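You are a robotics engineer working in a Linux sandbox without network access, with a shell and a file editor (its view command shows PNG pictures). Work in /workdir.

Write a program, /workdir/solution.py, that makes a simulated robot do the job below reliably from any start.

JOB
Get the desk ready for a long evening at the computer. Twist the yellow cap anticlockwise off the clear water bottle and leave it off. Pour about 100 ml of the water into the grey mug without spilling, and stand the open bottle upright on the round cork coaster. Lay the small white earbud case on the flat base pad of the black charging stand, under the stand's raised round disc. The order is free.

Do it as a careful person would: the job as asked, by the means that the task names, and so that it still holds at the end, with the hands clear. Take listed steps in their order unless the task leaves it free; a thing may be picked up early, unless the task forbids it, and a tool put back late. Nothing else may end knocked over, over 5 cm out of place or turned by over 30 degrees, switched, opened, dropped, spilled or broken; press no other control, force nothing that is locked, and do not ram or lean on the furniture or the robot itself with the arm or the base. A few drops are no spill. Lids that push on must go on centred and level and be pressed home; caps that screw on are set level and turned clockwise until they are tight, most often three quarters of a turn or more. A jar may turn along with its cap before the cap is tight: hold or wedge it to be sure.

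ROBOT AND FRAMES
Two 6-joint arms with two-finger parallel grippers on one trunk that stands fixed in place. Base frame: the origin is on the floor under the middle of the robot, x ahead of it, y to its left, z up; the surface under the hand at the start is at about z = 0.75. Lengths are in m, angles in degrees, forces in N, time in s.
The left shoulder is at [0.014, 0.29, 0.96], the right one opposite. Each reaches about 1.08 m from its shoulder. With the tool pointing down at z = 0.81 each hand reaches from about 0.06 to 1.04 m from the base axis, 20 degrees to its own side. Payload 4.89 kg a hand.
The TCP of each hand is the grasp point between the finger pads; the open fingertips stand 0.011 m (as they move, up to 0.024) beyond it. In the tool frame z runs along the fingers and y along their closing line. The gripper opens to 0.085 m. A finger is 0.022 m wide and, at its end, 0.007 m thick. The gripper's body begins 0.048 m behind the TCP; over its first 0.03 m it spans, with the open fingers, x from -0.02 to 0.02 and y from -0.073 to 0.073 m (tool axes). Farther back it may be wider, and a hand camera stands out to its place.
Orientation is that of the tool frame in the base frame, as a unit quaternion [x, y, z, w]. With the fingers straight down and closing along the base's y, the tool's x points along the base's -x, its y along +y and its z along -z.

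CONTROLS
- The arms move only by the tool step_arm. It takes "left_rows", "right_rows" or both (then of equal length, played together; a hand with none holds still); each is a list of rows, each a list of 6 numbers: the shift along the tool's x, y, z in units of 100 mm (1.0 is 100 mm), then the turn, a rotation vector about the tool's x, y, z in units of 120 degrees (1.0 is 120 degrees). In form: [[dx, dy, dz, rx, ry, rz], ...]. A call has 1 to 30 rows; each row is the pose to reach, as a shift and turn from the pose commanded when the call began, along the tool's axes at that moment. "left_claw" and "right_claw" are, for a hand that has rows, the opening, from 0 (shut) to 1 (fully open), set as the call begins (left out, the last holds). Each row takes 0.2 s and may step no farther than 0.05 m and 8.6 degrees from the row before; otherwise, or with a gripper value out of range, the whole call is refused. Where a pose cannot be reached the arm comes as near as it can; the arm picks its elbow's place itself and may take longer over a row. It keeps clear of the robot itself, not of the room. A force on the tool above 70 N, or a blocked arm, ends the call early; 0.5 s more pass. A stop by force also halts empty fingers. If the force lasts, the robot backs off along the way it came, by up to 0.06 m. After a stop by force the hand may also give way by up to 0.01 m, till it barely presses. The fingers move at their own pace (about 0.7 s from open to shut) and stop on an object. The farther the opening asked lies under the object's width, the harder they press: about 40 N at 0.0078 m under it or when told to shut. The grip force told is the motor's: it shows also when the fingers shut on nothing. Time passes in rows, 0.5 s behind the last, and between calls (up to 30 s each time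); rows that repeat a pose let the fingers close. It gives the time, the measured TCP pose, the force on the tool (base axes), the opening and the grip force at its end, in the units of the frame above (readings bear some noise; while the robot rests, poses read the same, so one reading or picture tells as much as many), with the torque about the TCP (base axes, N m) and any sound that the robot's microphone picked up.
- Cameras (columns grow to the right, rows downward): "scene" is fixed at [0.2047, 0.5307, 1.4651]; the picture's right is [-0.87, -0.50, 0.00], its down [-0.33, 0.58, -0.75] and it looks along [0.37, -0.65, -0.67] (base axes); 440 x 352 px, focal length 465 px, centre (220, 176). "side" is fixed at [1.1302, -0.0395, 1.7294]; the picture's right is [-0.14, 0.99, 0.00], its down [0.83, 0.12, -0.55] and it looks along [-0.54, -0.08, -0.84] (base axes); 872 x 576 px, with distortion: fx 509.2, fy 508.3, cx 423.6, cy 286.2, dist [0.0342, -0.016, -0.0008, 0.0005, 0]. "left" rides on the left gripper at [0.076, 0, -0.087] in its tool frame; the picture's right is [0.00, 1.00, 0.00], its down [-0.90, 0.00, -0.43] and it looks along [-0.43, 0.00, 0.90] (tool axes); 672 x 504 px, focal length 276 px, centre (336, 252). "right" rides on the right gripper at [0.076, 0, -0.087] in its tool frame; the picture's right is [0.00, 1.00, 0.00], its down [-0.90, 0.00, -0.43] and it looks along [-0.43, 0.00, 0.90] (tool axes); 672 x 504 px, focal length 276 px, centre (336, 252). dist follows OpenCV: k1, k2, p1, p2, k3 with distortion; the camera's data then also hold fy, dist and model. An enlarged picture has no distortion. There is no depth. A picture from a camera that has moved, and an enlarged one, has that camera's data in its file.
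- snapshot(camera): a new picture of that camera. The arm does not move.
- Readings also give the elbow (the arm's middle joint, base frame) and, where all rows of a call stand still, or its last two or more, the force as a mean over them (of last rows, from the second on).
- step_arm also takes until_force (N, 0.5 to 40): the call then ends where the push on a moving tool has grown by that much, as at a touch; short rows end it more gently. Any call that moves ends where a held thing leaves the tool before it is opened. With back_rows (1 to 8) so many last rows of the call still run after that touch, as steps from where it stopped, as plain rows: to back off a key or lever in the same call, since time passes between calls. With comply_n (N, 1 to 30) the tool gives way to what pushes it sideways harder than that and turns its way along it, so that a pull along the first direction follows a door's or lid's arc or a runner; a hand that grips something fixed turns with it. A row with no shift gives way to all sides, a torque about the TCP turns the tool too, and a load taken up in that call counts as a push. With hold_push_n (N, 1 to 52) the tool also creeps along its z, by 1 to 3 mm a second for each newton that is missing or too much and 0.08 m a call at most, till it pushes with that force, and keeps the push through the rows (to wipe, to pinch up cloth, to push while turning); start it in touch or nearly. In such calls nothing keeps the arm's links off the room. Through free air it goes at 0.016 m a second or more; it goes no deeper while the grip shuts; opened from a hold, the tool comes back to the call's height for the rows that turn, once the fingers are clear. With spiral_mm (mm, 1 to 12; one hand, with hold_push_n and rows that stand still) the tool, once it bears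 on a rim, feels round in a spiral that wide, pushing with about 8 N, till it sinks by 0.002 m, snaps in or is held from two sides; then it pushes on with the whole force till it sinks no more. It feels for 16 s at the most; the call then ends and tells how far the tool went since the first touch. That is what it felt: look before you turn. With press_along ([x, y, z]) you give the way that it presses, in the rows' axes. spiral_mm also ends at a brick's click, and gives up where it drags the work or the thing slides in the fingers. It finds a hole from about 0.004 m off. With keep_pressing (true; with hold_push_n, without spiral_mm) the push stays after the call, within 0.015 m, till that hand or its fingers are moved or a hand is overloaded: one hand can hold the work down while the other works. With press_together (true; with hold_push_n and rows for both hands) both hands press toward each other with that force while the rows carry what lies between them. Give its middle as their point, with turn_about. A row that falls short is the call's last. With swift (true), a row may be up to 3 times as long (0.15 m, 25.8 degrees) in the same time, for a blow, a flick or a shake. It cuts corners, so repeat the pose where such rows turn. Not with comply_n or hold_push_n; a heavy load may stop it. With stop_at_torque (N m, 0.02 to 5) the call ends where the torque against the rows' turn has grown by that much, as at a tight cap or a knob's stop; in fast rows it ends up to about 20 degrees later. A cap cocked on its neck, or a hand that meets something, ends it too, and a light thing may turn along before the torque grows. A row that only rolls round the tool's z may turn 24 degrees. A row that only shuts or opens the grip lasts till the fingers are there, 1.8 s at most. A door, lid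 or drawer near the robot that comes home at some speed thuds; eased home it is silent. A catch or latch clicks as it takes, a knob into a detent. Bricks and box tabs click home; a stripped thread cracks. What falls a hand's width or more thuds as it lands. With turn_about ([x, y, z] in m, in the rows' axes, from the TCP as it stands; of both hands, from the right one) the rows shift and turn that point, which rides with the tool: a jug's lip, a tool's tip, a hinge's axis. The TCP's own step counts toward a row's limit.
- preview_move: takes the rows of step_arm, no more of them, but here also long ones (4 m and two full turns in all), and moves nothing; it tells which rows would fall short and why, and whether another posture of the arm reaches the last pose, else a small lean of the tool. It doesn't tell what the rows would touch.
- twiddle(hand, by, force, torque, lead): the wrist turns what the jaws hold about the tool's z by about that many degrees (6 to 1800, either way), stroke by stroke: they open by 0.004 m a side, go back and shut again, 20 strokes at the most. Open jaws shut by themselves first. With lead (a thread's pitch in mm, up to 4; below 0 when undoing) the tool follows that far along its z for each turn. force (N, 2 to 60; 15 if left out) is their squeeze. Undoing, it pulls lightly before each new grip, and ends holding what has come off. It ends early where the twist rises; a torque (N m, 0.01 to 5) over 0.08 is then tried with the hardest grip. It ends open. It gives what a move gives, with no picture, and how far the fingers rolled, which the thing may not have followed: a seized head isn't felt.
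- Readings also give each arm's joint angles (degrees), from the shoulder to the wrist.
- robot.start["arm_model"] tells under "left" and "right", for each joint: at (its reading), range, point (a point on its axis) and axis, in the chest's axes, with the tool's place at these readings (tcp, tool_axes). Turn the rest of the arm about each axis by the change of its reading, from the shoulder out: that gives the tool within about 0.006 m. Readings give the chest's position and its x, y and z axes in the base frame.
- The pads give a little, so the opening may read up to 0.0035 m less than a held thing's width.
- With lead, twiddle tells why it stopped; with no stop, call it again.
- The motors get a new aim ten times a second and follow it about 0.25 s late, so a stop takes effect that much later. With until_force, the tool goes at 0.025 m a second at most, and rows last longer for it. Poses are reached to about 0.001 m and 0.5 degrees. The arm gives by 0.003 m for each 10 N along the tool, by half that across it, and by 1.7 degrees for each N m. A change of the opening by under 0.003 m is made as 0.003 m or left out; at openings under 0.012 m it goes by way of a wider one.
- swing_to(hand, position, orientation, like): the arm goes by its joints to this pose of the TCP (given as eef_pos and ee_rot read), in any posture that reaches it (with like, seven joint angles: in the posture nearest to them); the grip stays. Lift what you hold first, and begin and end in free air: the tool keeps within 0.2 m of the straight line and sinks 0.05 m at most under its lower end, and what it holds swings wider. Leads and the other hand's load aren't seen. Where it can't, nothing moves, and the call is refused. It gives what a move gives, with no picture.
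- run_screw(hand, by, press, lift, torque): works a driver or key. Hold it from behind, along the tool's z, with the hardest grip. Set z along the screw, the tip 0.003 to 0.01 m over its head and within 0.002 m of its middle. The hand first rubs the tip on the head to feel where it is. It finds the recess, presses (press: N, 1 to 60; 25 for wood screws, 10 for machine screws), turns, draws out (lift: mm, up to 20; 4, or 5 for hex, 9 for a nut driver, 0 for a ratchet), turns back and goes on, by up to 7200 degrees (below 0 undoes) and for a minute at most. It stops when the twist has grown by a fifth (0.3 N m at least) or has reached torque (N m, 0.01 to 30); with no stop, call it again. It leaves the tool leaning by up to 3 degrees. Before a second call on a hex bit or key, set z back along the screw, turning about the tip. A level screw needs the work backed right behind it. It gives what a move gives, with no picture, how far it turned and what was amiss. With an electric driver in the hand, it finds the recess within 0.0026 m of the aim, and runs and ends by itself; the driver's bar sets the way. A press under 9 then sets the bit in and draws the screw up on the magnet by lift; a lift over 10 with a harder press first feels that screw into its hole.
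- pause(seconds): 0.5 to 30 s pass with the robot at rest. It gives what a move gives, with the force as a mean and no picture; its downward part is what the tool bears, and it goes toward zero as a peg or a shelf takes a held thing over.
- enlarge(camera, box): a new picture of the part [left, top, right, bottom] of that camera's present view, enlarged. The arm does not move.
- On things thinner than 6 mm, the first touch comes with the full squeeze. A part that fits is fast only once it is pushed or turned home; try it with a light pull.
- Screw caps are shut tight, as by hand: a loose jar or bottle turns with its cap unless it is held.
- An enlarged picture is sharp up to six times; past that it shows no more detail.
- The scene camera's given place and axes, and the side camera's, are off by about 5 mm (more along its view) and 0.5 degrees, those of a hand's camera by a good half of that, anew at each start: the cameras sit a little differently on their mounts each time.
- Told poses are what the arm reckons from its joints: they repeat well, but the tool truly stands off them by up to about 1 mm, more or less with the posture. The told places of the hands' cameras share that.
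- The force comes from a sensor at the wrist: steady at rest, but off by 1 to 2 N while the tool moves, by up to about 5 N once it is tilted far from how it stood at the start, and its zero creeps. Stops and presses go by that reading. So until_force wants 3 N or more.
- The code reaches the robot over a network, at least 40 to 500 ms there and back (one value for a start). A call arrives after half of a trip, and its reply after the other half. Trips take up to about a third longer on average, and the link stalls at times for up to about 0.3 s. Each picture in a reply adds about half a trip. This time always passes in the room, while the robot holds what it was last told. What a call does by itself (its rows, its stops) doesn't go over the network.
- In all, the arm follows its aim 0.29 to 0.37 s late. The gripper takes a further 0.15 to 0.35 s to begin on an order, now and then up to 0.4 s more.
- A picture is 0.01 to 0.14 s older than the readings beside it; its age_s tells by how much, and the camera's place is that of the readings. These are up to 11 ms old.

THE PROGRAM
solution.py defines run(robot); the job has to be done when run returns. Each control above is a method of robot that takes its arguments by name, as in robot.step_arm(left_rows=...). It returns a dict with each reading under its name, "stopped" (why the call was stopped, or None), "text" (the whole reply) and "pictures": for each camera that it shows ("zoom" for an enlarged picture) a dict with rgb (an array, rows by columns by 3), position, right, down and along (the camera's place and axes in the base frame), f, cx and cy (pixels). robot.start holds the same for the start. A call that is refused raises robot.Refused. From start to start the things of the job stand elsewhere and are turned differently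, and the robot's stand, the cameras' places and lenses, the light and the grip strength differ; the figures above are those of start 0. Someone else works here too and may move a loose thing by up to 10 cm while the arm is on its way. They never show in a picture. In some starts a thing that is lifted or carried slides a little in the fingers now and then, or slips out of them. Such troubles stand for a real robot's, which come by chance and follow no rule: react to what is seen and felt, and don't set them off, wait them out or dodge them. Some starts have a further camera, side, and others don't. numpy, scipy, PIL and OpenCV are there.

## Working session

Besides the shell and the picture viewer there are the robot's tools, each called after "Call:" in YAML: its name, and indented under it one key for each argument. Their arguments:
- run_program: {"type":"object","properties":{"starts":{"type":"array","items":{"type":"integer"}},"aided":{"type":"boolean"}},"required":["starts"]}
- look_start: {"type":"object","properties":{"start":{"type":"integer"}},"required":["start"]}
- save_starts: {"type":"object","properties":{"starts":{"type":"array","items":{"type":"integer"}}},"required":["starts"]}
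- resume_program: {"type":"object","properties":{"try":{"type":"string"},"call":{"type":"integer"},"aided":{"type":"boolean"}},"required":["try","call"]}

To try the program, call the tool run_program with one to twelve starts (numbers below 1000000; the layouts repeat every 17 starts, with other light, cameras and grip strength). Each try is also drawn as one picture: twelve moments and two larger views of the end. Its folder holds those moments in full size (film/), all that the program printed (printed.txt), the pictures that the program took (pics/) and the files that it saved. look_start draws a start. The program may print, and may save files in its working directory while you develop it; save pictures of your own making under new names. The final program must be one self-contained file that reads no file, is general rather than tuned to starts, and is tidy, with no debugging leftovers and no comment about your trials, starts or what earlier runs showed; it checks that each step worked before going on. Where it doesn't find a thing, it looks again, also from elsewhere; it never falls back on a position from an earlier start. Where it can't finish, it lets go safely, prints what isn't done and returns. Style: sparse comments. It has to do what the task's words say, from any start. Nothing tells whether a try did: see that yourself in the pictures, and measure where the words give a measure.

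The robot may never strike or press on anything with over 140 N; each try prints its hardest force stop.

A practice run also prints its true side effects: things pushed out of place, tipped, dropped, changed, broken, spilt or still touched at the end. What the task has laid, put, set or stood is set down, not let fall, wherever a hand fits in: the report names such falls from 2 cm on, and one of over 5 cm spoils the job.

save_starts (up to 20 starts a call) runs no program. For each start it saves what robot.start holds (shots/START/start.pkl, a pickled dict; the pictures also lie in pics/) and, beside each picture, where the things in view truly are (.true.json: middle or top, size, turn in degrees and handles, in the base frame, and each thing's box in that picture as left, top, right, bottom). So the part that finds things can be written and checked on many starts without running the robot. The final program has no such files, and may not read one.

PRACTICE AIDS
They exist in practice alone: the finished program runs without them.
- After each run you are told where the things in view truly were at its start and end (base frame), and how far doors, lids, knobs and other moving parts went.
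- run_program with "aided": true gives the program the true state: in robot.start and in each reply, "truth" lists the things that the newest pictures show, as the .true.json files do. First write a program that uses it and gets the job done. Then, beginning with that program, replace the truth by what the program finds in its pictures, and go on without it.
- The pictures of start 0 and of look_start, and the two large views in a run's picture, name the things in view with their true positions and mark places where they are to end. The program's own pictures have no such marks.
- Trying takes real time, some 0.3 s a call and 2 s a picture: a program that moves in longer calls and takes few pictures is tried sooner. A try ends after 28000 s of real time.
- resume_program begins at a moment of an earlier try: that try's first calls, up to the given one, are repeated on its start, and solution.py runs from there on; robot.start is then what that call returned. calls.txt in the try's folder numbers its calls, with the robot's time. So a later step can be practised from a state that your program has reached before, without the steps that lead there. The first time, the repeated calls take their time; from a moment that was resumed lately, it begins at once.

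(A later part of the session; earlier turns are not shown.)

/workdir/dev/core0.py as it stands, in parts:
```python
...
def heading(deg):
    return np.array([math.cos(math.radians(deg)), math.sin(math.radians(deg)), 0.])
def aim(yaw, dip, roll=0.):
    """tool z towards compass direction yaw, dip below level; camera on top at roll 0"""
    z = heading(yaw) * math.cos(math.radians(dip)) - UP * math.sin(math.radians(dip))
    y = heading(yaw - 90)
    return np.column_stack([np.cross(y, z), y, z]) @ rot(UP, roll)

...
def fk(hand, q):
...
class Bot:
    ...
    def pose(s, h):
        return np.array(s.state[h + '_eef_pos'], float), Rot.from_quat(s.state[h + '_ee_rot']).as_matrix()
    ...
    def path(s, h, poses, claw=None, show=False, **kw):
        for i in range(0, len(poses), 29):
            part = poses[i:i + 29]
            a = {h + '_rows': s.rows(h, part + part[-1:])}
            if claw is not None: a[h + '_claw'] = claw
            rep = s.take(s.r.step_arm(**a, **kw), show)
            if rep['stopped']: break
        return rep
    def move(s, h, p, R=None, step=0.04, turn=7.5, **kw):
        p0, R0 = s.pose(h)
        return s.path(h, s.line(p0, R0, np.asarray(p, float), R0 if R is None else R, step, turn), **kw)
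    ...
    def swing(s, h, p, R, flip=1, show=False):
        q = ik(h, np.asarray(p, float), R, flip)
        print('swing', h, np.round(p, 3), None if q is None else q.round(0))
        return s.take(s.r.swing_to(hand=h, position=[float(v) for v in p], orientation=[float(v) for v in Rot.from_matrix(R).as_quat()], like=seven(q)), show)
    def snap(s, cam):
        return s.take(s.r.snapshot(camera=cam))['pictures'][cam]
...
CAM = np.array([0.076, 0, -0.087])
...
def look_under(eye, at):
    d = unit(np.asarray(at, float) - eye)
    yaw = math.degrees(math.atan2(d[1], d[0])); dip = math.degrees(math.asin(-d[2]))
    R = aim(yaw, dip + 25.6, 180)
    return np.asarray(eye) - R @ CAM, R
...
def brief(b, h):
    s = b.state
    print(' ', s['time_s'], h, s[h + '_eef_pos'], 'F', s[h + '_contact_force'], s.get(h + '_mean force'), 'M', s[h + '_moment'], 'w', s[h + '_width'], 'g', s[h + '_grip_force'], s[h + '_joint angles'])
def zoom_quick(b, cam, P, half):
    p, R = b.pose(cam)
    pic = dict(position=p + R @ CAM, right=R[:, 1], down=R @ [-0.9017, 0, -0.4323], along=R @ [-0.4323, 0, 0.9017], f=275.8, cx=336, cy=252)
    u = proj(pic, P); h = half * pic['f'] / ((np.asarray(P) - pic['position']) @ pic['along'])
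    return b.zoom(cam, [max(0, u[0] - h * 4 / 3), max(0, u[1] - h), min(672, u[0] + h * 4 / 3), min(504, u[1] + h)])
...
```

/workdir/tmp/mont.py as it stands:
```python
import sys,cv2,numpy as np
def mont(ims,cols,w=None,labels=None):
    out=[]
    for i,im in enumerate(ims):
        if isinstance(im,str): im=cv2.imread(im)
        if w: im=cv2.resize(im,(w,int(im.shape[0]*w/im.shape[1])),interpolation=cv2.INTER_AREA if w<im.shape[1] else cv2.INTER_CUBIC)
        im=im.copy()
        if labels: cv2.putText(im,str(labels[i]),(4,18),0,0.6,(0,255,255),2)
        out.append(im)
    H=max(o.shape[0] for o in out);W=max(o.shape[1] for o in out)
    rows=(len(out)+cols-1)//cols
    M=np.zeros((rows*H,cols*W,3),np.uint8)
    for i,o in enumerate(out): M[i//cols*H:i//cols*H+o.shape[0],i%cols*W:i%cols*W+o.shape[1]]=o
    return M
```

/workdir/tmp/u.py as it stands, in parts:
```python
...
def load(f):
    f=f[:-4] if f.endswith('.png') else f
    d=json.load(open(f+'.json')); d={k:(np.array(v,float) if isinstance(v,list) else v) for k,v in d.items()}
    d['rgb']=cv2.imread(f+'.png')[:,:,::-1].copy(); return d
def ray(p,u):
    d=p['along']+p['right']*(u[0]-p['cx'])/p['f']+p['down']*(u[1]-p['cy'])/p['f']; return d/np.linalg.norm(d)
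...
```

View /workdir/tmp/a.png

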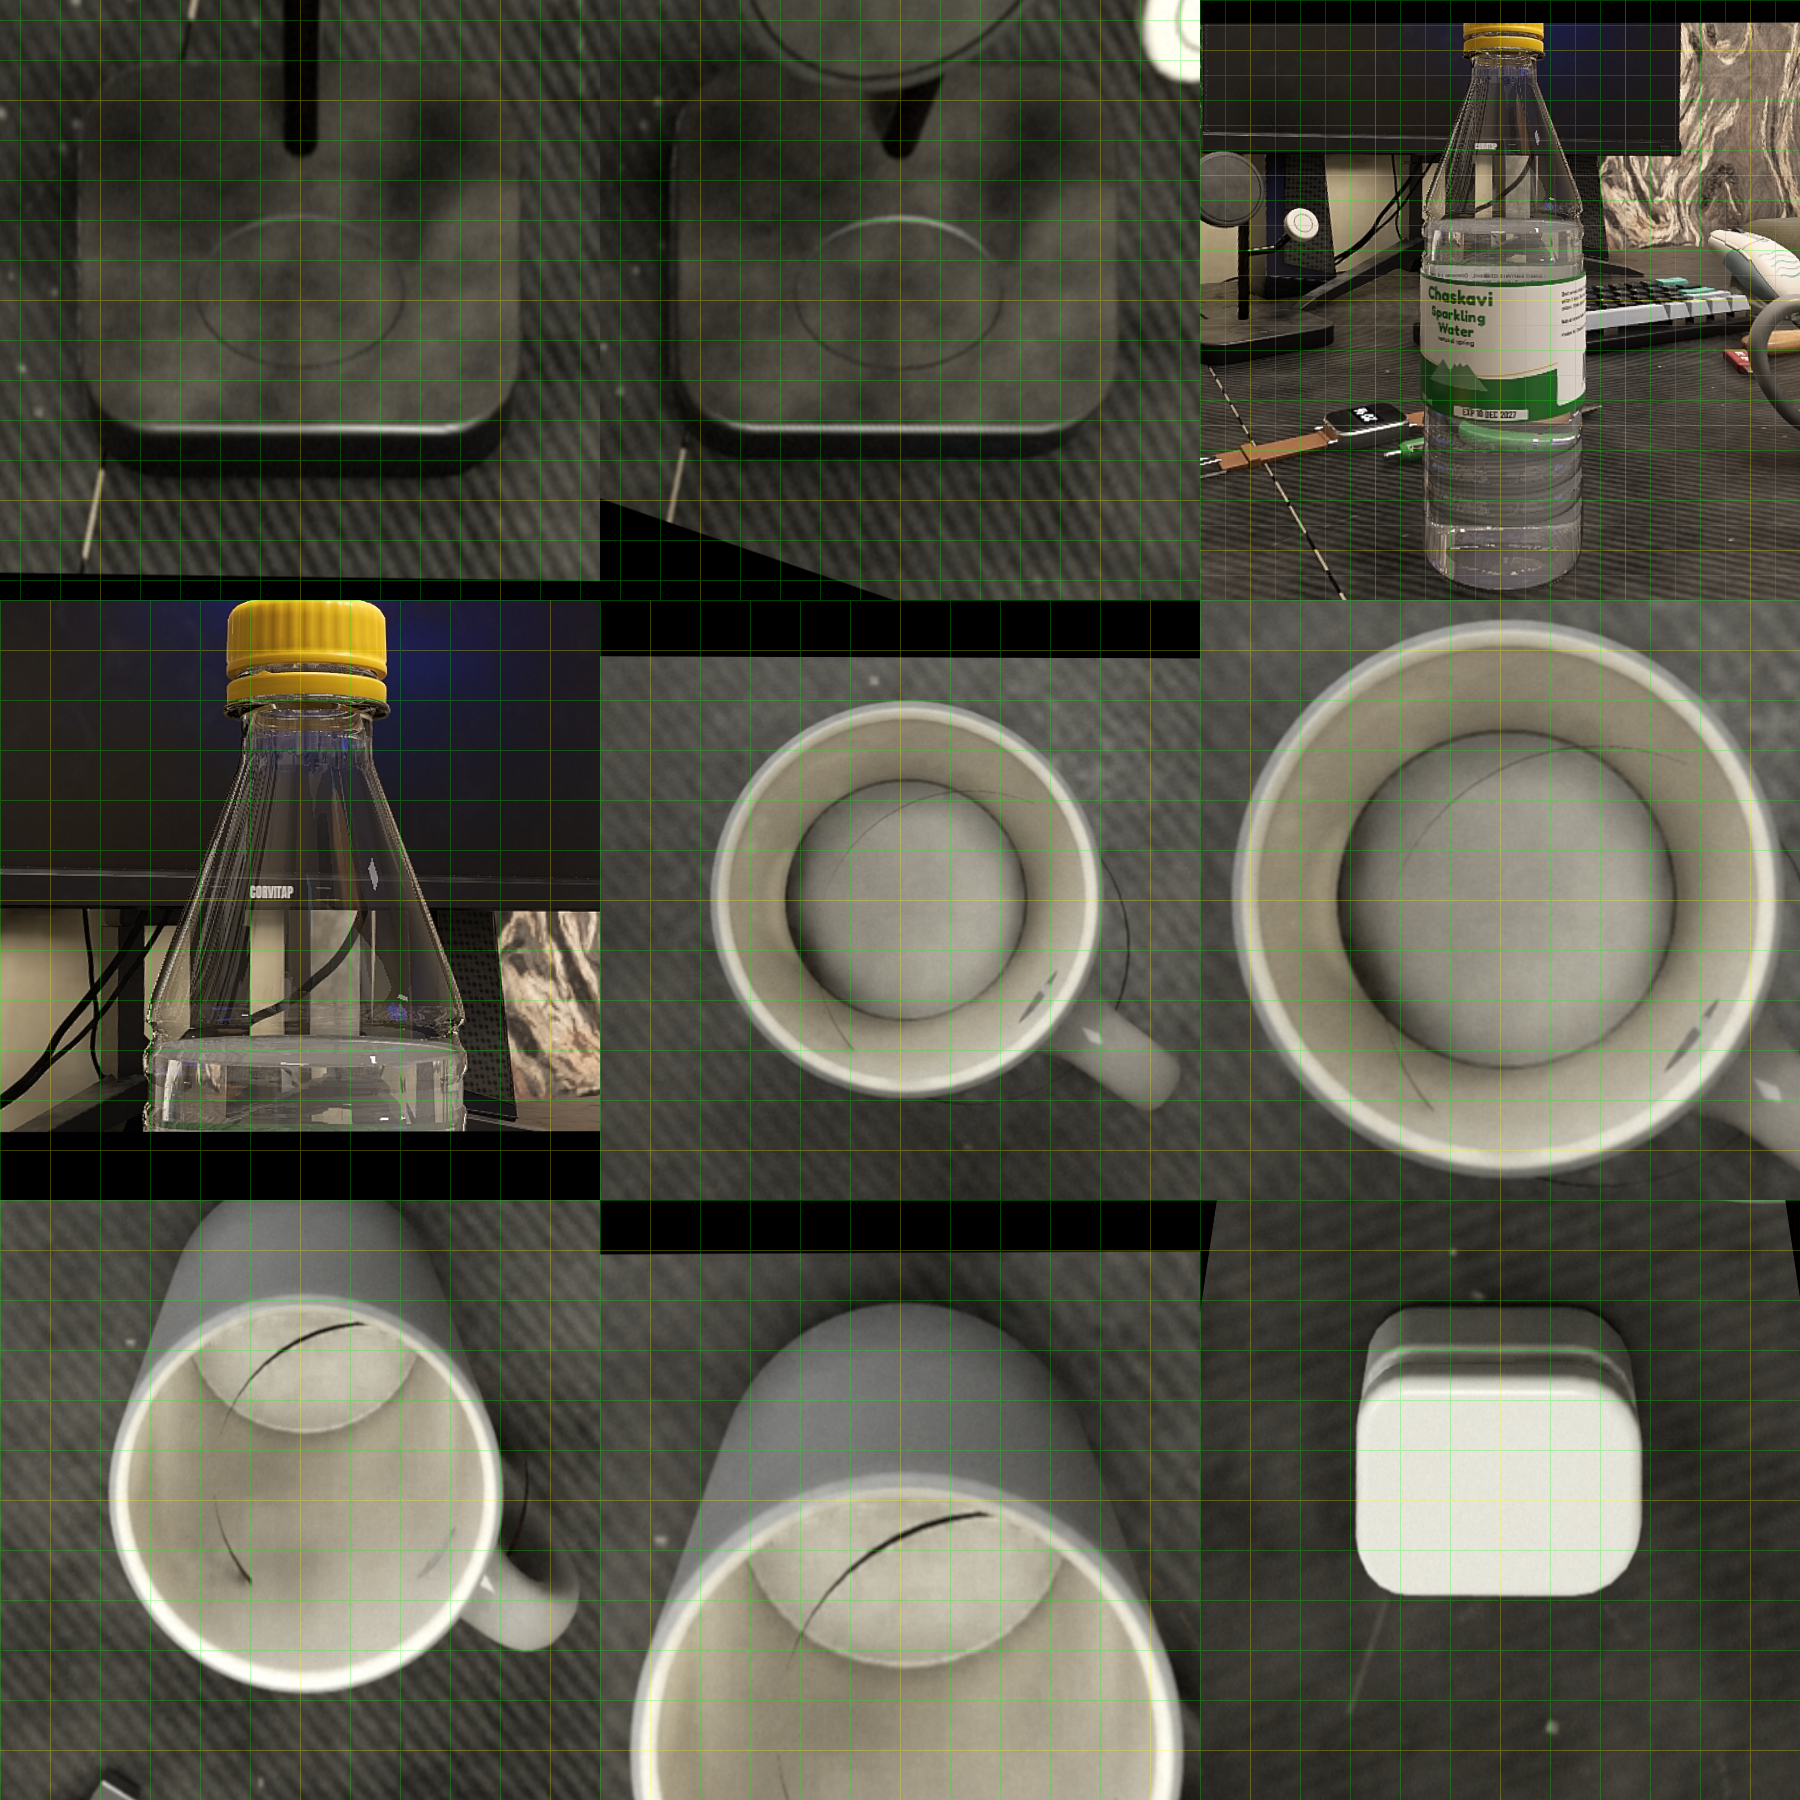

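```bash
cd /workdir; python3 - <<'E'
import sys; sys.path.insert(0,'/workdir/tmp')
from u import *
from core0 import *
p=load('shots/0/pics/000_side')
for u in [(283,153),(718,190),(305,88),(700,112),(499,110),(540,498),(430,532),(0,468),(857,272),(718,340),(130,232),(775,298)]:
    d=ray(p,u)
    print(u,[(z,(p['position']+d*(z-p['position'][2])/d[2])[:2].round(3)) for z in (0.797,0.75)])
def dev(q0,q1):
    P=np.array([fk('left',np.array(q0)+(np.array(q1)-q0)*t)[0] for t in np.linspace(0,1,41)])
    a,b=P[0],P[-1]; t=np.clip((P-a)@(b-a)/((b-a)@(b-a)),0,1)
    return np.linalg.norm(P-a-t[:,None]*(b-a),axis=1).max().round(3), (min(a[2],b[2])-P[:,2].min()).round(3), P[::8].round(2).tolist()
q0=np.array([18.6,9.4,84.1,93.5,90,18.6])
print(dev(q0,[33,11,109,29,-93,0])); print(dev(q0,[28,6,114,30,-88,0])); print(dev(q0,[-1,-16,139,78,-38,38]))
h=np.arange(0.0005,0.213,0.001); r=np.interp(h,[0,0.004,0.008,0.133,0.190,0.213],[0.0,0.024,0.031,0.031,0.0115,0.011])
def vrem(th):
    t=math.radians(th); lev=0.213*math.cos(t)-0.011*math.sin(t)
    s=np.clip((lev-h*math.cos(t))/math.sin(t)/np.maximum(r,1e-6),-1,1)
    return (r*r*(np.pi-np.arccos(s)+s*np.sqrt(1-s*s))).sum()*1e3
print([(t,round(vrem(t))) for t in (1,30,45,55,60,65,70,72,74,76,78,80,82,84,86,88,90,92,94,96)])
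E
```

```text
(283, 153) [(0.797, array([ 0.163, -0.548])), (0.75, array([ 0.115, -0.574]))]
(718, 190) [(0.797, array([0.143, 0.565])), (0.75, array([0.093, 0.595]))]
(305, 88) [(0.797, array([-0.111, -0.563])), (0.75, array([-0.174, -0.589]))]
(700, 112) [(0.797, array([-0.159,  0.567])), (0.75, array([-0.224,  0.598]))]
(499, 110) [(0.797, array([-0.09 ,  0.006])), (0.75, array([-0.152,  0.008]))]
(540, 498) [(0.797, array([0.931, 0.135])), (0.75, array([0.921, 0.144]))]
(430, 532) [(0.797, array([ 1.01 , -0.045])), (0.75, array([ 1.003, -0.046]))]
(0, 468) [(0.797, array([ 1.012, -0.814])), (0.75, array([ 1.006, -0.853]))]
(857, 272) [(0.797, array([0.358, 0.828])), (0.75, array([0.319, 0.871]))]
(718, 340) [(0.797, array([0.575, 0.491])), (0.75, array([0.547, 0.518]))]
(130, 232) [(0.797, array([ 0.472, -0.827])), (0.75, array([ 0.439, -0.867]))]
(775, 298) [(0.797, array([0.454, 0.631])), (0.75, array([0.42 , 0.665]))]
(np.float64(0.241), np.float64(0.0), [[0.55, 0.11, 1.11], [0.42, -0.02, 1.1], [0.36, -0.12, 1.17], [0.4, -0.16, 1.21], [0.49, -0.14, 1.18], [0.55, -0.04, 1.08]])
(np.float64(0.241), np.float64(0.0), [[0.55, 0.11, 1.11], [0.42, -0.01, 1.1], [0.36, -0.1, 1.16], [0.4, -0.13, 1.21], [0.49, -0.11, 1.18], [0.55, 0.0, 1.09]])
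(np.float64(0.123), np.float64(0.025), [[0.55, 0.11, 1.11], [0.47, 0.07, 1.09], [0.41, 0.02, 1.11], [0.4, 0.01, 1.15], [0.42, 0.03, 1.18], [0.45, 0.1, 1.19]])
[(1, 485), (30, 483), (45, 481), (55, 478), (60, 475), (65, 467), (70, 449), (72, 438), (74, 424), (76, 405), (78, 379), (80, 344), (82, 304), (84, 260), (86, 215), (88, 169), (90, 126), (92, 86), (94, 51), (96, 25)]
```

Call:
save_starts:
  starts: [17,18,19,20,21,22,23,24,25,26,27,28,29,30,31,32,33,1000,2001,30002]

```text
shots/17: start.pkl, pics/000_scene.true.json, pics/000_right.true.json, pics/000_left.true.json, pics/000_side.true.json
shots/18: start.pkl, pics/000_scene.true.json, pics/000_right.true.json, pics/000_left.true.json, pics/000_side.true.json
shots/19: start.pkl, pics/000_scene.true.json, pics/000_right.true.json, pics/000_left.true.json, pics/000_side.true.json
shots/20: start.pkl, pics/000_scene.true.json, pics/000_right.true.json, pics/000_left.true.json, pics/000_side.true.json
shots/21: start.pkl, pics/000_scene.true.json, pics/000_right.true.json, pics/000_left.true.json, pics/000_side.true.json
shots/22: start.pkl, pics/000_scene.true.json, pics/000_right.true.json, pics/000_left.true.json, pics/000_side.true.json
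shots/23: start.pkl, pics/000_scene.true.json, pics/000_right.true.json, pics/000_left.true.json, pics/000_side.true.json
shots/24: start.pkl, pics/000_scene.true.json, pics/000_right.true.json, pics/000_left.true.json, pics/000_side.true.json
shots/25: start.pkl, pics/000_scene.true.json, pics/000_right.true.json, pics/000_left.true.json, pics/000_side.true.json
shots/26: start.pkl, pics/000_scene.true.json, pics/000_right.true.json, pics/000_left.true.json, pics/000_side.true.json
shots/27: start.pkl, pics/000_scene.true.json, pics/000_right.true.json, pics/000_left.true.json, pics/000_side.true.json
shots/28: start.pkl, pics/000_scene.true.json, pics/000_right.true.json, pics/000_left.true.json, pics/000_side.true.json
shots/29: start.pkl, pics/000_scene.true.json, pics/000_right.true.json, pics/000_left.true.json, pics/000_side.true.json
shots/30: start.pkl, pics/000_scene.true.json, pics/000_right.true.json, pics/000_left.true.json, pics/000_side.true.json
shots/31: start.pkl, pics/000_scene.true.json, pics/000_right.true.json, pics/000_left.true.json, pics/000_side.true.json
shots/32: start.pkl, pics/000_scene.true.json, pics/000_right.true.json, pics/000_left.true.json, pics/000_side.true.json
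shots/33: start.pkl, pics/000_scene.true.json, pics/000_right.true.json, pics/000_left.true.json, pics/000_side.true.json
shots/1000: start.pkl, pics/000_scene.true.json, pics/000_right.true.json, pics/000_left.true.json, pics/000_side.true.json
shots/2001: start.pkl, pics/000_scene.true.json, pics/000_right.true.json, pics/000_left.true.json, pics/000_side.true.json
shots/30002: start.pkl, pics/000_scene.true.json, pics/000_right.true.json, pics/000_left.true.json, pics/000_side.true.json
```

```bash
cd /workdir; python3 - <<'E'
import sys; sys.path.insert(0,'/workdir/tmp')
from u import *
ims=[];lab=[]
for i in list(range(17,34))+[1000,2001,30002]:
    s=pickle.load(open(f'shots/{i}/start.pkl','rb'))
    th={}
    for f in glob.glob(f'shots/{i}/pics/*.true.json'):
        for t in json.load(open(f))['things']: th[t['name']]=t
    P=s['pictures']
    print(i,i%17,[(k,P[k]['f'],'dist' in P[k]) for k in ('left','right')],'side' in P,th['water bottle']['centre'][:2],th['mug']['centre'][:2],th['earbud case']['centre'][:2],s['left_eef_pos'],s['arm_model']['left']['point'][0])
    ims.append(P['right']['rgb'][:,:,::-1]);lab.append(i)
cv2.imwrite('tmp/a.png',mont(ims,5,390,lab))
E
```

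```text
17 0 [('left', 275.8, False), ('right', 275.8, False)] True [0.492, -0.046] [0.587, -0.364] [0.627, -0.252] [0.4613, 0.1124, 1.1919] [0.06, 0.42, 0.0]
18 1 [('left', 275.8, False), ('right', 275.8, False)] True [0.634, -0.092] [0.612, -0.293] [0.608, -0.451] [0.4673, 0.0813, 1.1637] [0.06, 0.42, 0.0]
19 2 [('left', 275.8, False), ('right', 275.8, False)] True [0.52, 0.12] [0.633, -0.21] [0.597, -0.05] [0.4667, 0.3105, 1.1819] [0.06, 0.42, 0.0]
20 3 [('left', 275.8, False), ('right', 275.8, False)] True [0.47, 0.054] [0.57, -0.126] [0.795, -0.076] [0.5996, 0.2557, 1.1034] [0.06, 0.42, 0.0]
21 4 [('left', 275.8, False), ('right', 275.8, False)] True [0.573, -0.065] [0.514, -0.392] [0.683, -0.288] [0.6237, 0.1849, 1.097] [0.06, 0.42, 0.0]
22 5 [('left', 275.8, False), ('right', 275.8, False)] True [0.617, -0.069] [0.469, -0.073] [0.802, -0.079] [0.6198, 0.3065, 1.1447] [0.06, 0.42, 0.0]
23 6 [('left', 275.8, False), ('right', 275.8, False)] True [0.589, 0.065] [0.525, -0.376] [0.625, -0.135] [0.5035, 0.2472, 1.1819] [0.06, 0.42, 0.0]
24 7 [('left', 275.8, False), ('right', 275.8, False)] True [0.487, 0.171] [0.509, 0.033] [0.525, -0.1] [0.4694, 0.3061, 1.1951] [0.06, 0.42, 0.0]
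25 8 [('left', 275.8, False), ('right', 275.8, False)] True [0.522, -0.025] [0.547, -0.197] [0.67, -0.385] [0.5292, 0.1837, 1.1584] [0.06, 0.42, 0.0]
26 9 [('left', 275.8, False), ('right', 275.8, False)] True [0.584, -0.065] [0.533, -0.165] [0.535, -0.285] [0.5328, 0.1733, 1.1896] [0.06, 0.42, 0.0]
27 10 [('left', 275.8, False), ('right', 275.8, False)] True [0.62, 0.202] [0.59, -0.459] [0.582, -0.249] [0.5763, 0.2594, 1.1566] [0.06, 0.42, 0.0]
28 11 [('left', 275.8, False), ('right', 275.8, False)] True [0.535, -0.03] [0.48, -0.313] [0.717, -0.188] [0.5296, 0.1836, 1.1775] [0.06, 0.42, 0.0]
29 12 [('left', 275.8, False), ('right', 275.8, False)] True [0.576, 0.076] [0.683, -0.239] [0.645, -0.034] [0.5038, 0.244, 1.1598] [0.06, 0.42, 0.0]
30 13 [('left', 275.8, False), ('right', 275.8, False)] True [0.626, -0.119] [0.604, -0.362] [0.568, -0.253] [0.4644, 0.0965, 1.1985] [0.06, 0.42, 0.0]
31 14 [('left', 275.8, False), ('right', 275.8, False)] True [0.61, 0.027] [0.453, -0.263] [0.614, -0.415] [0.5991, 0.1318, 1.0968] [0.06, 0.42, 0.0]
32 15 [('left', 275.8, False), ('right', 275.8, False)] True [0.576, -0.026] [0.522, -0.152] [0.65, -0.443] [0.4566, 0.1285, 1.2038] [0.06, 0.42, 0.0]
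33 16 [('left', 275.8, False), ('right', 275.8, False)] True [0.618, -0.068] [0.577, -0.279] [0.85, -0.123] [0.5426, 0.14, 1.1439] [0.06, 0.42, 0.0]
1000 14 [('left', 275.8, False), ('right', 275.8, False)] True [0.61, 0.027] [0.453, -0.263] [0.614, -0.415] [0.5426, 0.1391, 1.1284] [0.06, 0.42, 0.0]
2001 12 [('left', 275.8, False), ('right', 275.8, False)] True [0.576, 0.076] [0.683, -0.239] [0.645, -0.034] [0.582, 0.3134, 1.1687] [0.06, 0.42, 0.0]
30002 14 [('left', 275.8, False), ('right', 275.8, False)] True [0.61, 0.027] [0.453, -0.263] [0.614, -0.415] [0.5217, 0.2061, 1.1798] [0.06, 0.42, 0.0]
```

View /workdir/tmp/a.png

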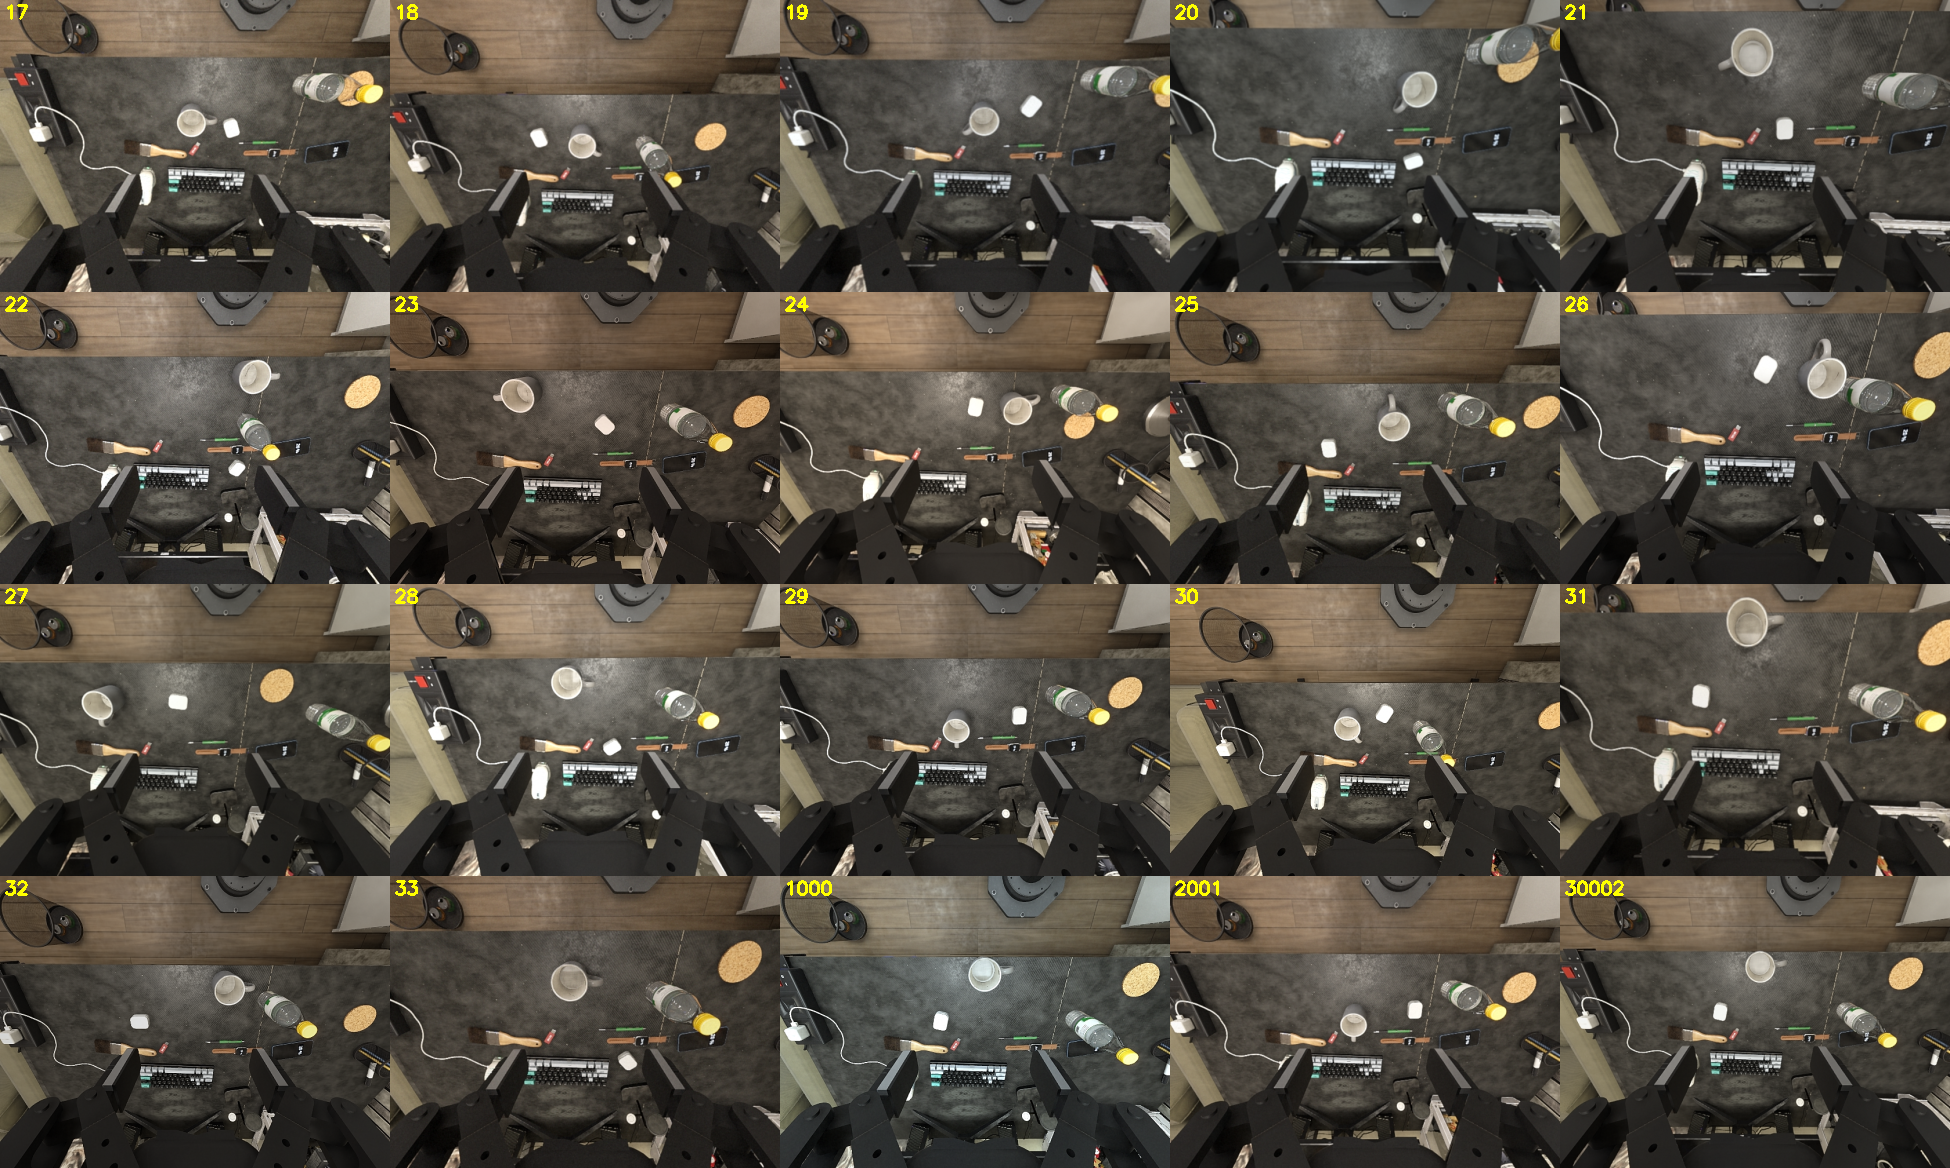

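```bash
cd /workdir/dev && cat > e5.py <<'E'
def run(robot):
    b = Bot(robot)
    T = {}
    def note(rep):
        for t in rep['truth']: T[t['name'] + ('_top' if 'top' in t else '')] = t
    note(robot.start)
    p, _ = b.pose('left')
    b.move('left', [p[0] - 0.05, p[1], 1.25], step=0.048)
    b.move('left', [0.33, 0.42, 1.25], aim(0, 90, 180), step=0.048)
    pics = []
    for p, R in (([0.58, -0.32, 1.18], aim(-20, 90, 180)), ([0.72, -0.16, 1.13], aim(10, 70, 180)), ([0.60, 0.08, 1.18], aim(35, 90, 180)), ([0.66, -0.10, 1.18], aim(120, 90, 180))):
        b.move('right', p, R, step=0.048, turn=8.4); brief(b, 'right')
        pics.append(b.snap('right')); note(b.last)
    pad = np.array(T['charging stand base pad_top']['top'])
    B = np.array(T['lid']['centre'])
    R = aim(0, 90, 180)
    b.move('right', B + [0, 0, 0.22] - R @ CAM, R, step=0.048, turn=8.4); zoom_quick(b, 'right', B, 0.05)
    M = np.array(T['mug']['centre']) - 0.019 * heading(T['mug']['yaw']); M[2] = 0.845
    b.move('right', M + [-0.02, 0, 0.30] - R @ CAM, R, step=0.048, turn=8.4); zoom_quick(b, 'right', M, 0.09)
    C = np.array(T['earbud case']['centre'])
    b.move('right', C + [-0.06, 0, 0.36] - R @ CAM, R, step=0.048, turn=8.4); zoom_quick(b, 'right', C, 0.08)
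    c = pad + [0.02, 0, 0.05]
    b.move('right', *look_under(np.array([pad[0] - 0.27, -0.12, 1.10]), c), step=0.048, turn=8.4); zoom_quick(b, 'right', c, 0.10); note(b.last)
    b.move('right', [0.55, -0.32, 1.2], R, step=0.048, turn=8.4)
    json.dump(T, open('truth.json', 'w'))
    try:
        b.swing('left', [0.52, 0.20, 1.15], aim(-15, 0), -1); brief(b, 'left')
    except robot.Refused as e: print('REFUSED', e)
E
cat core0.py e5.py > ../solution.py
```

```text
(no output)
```

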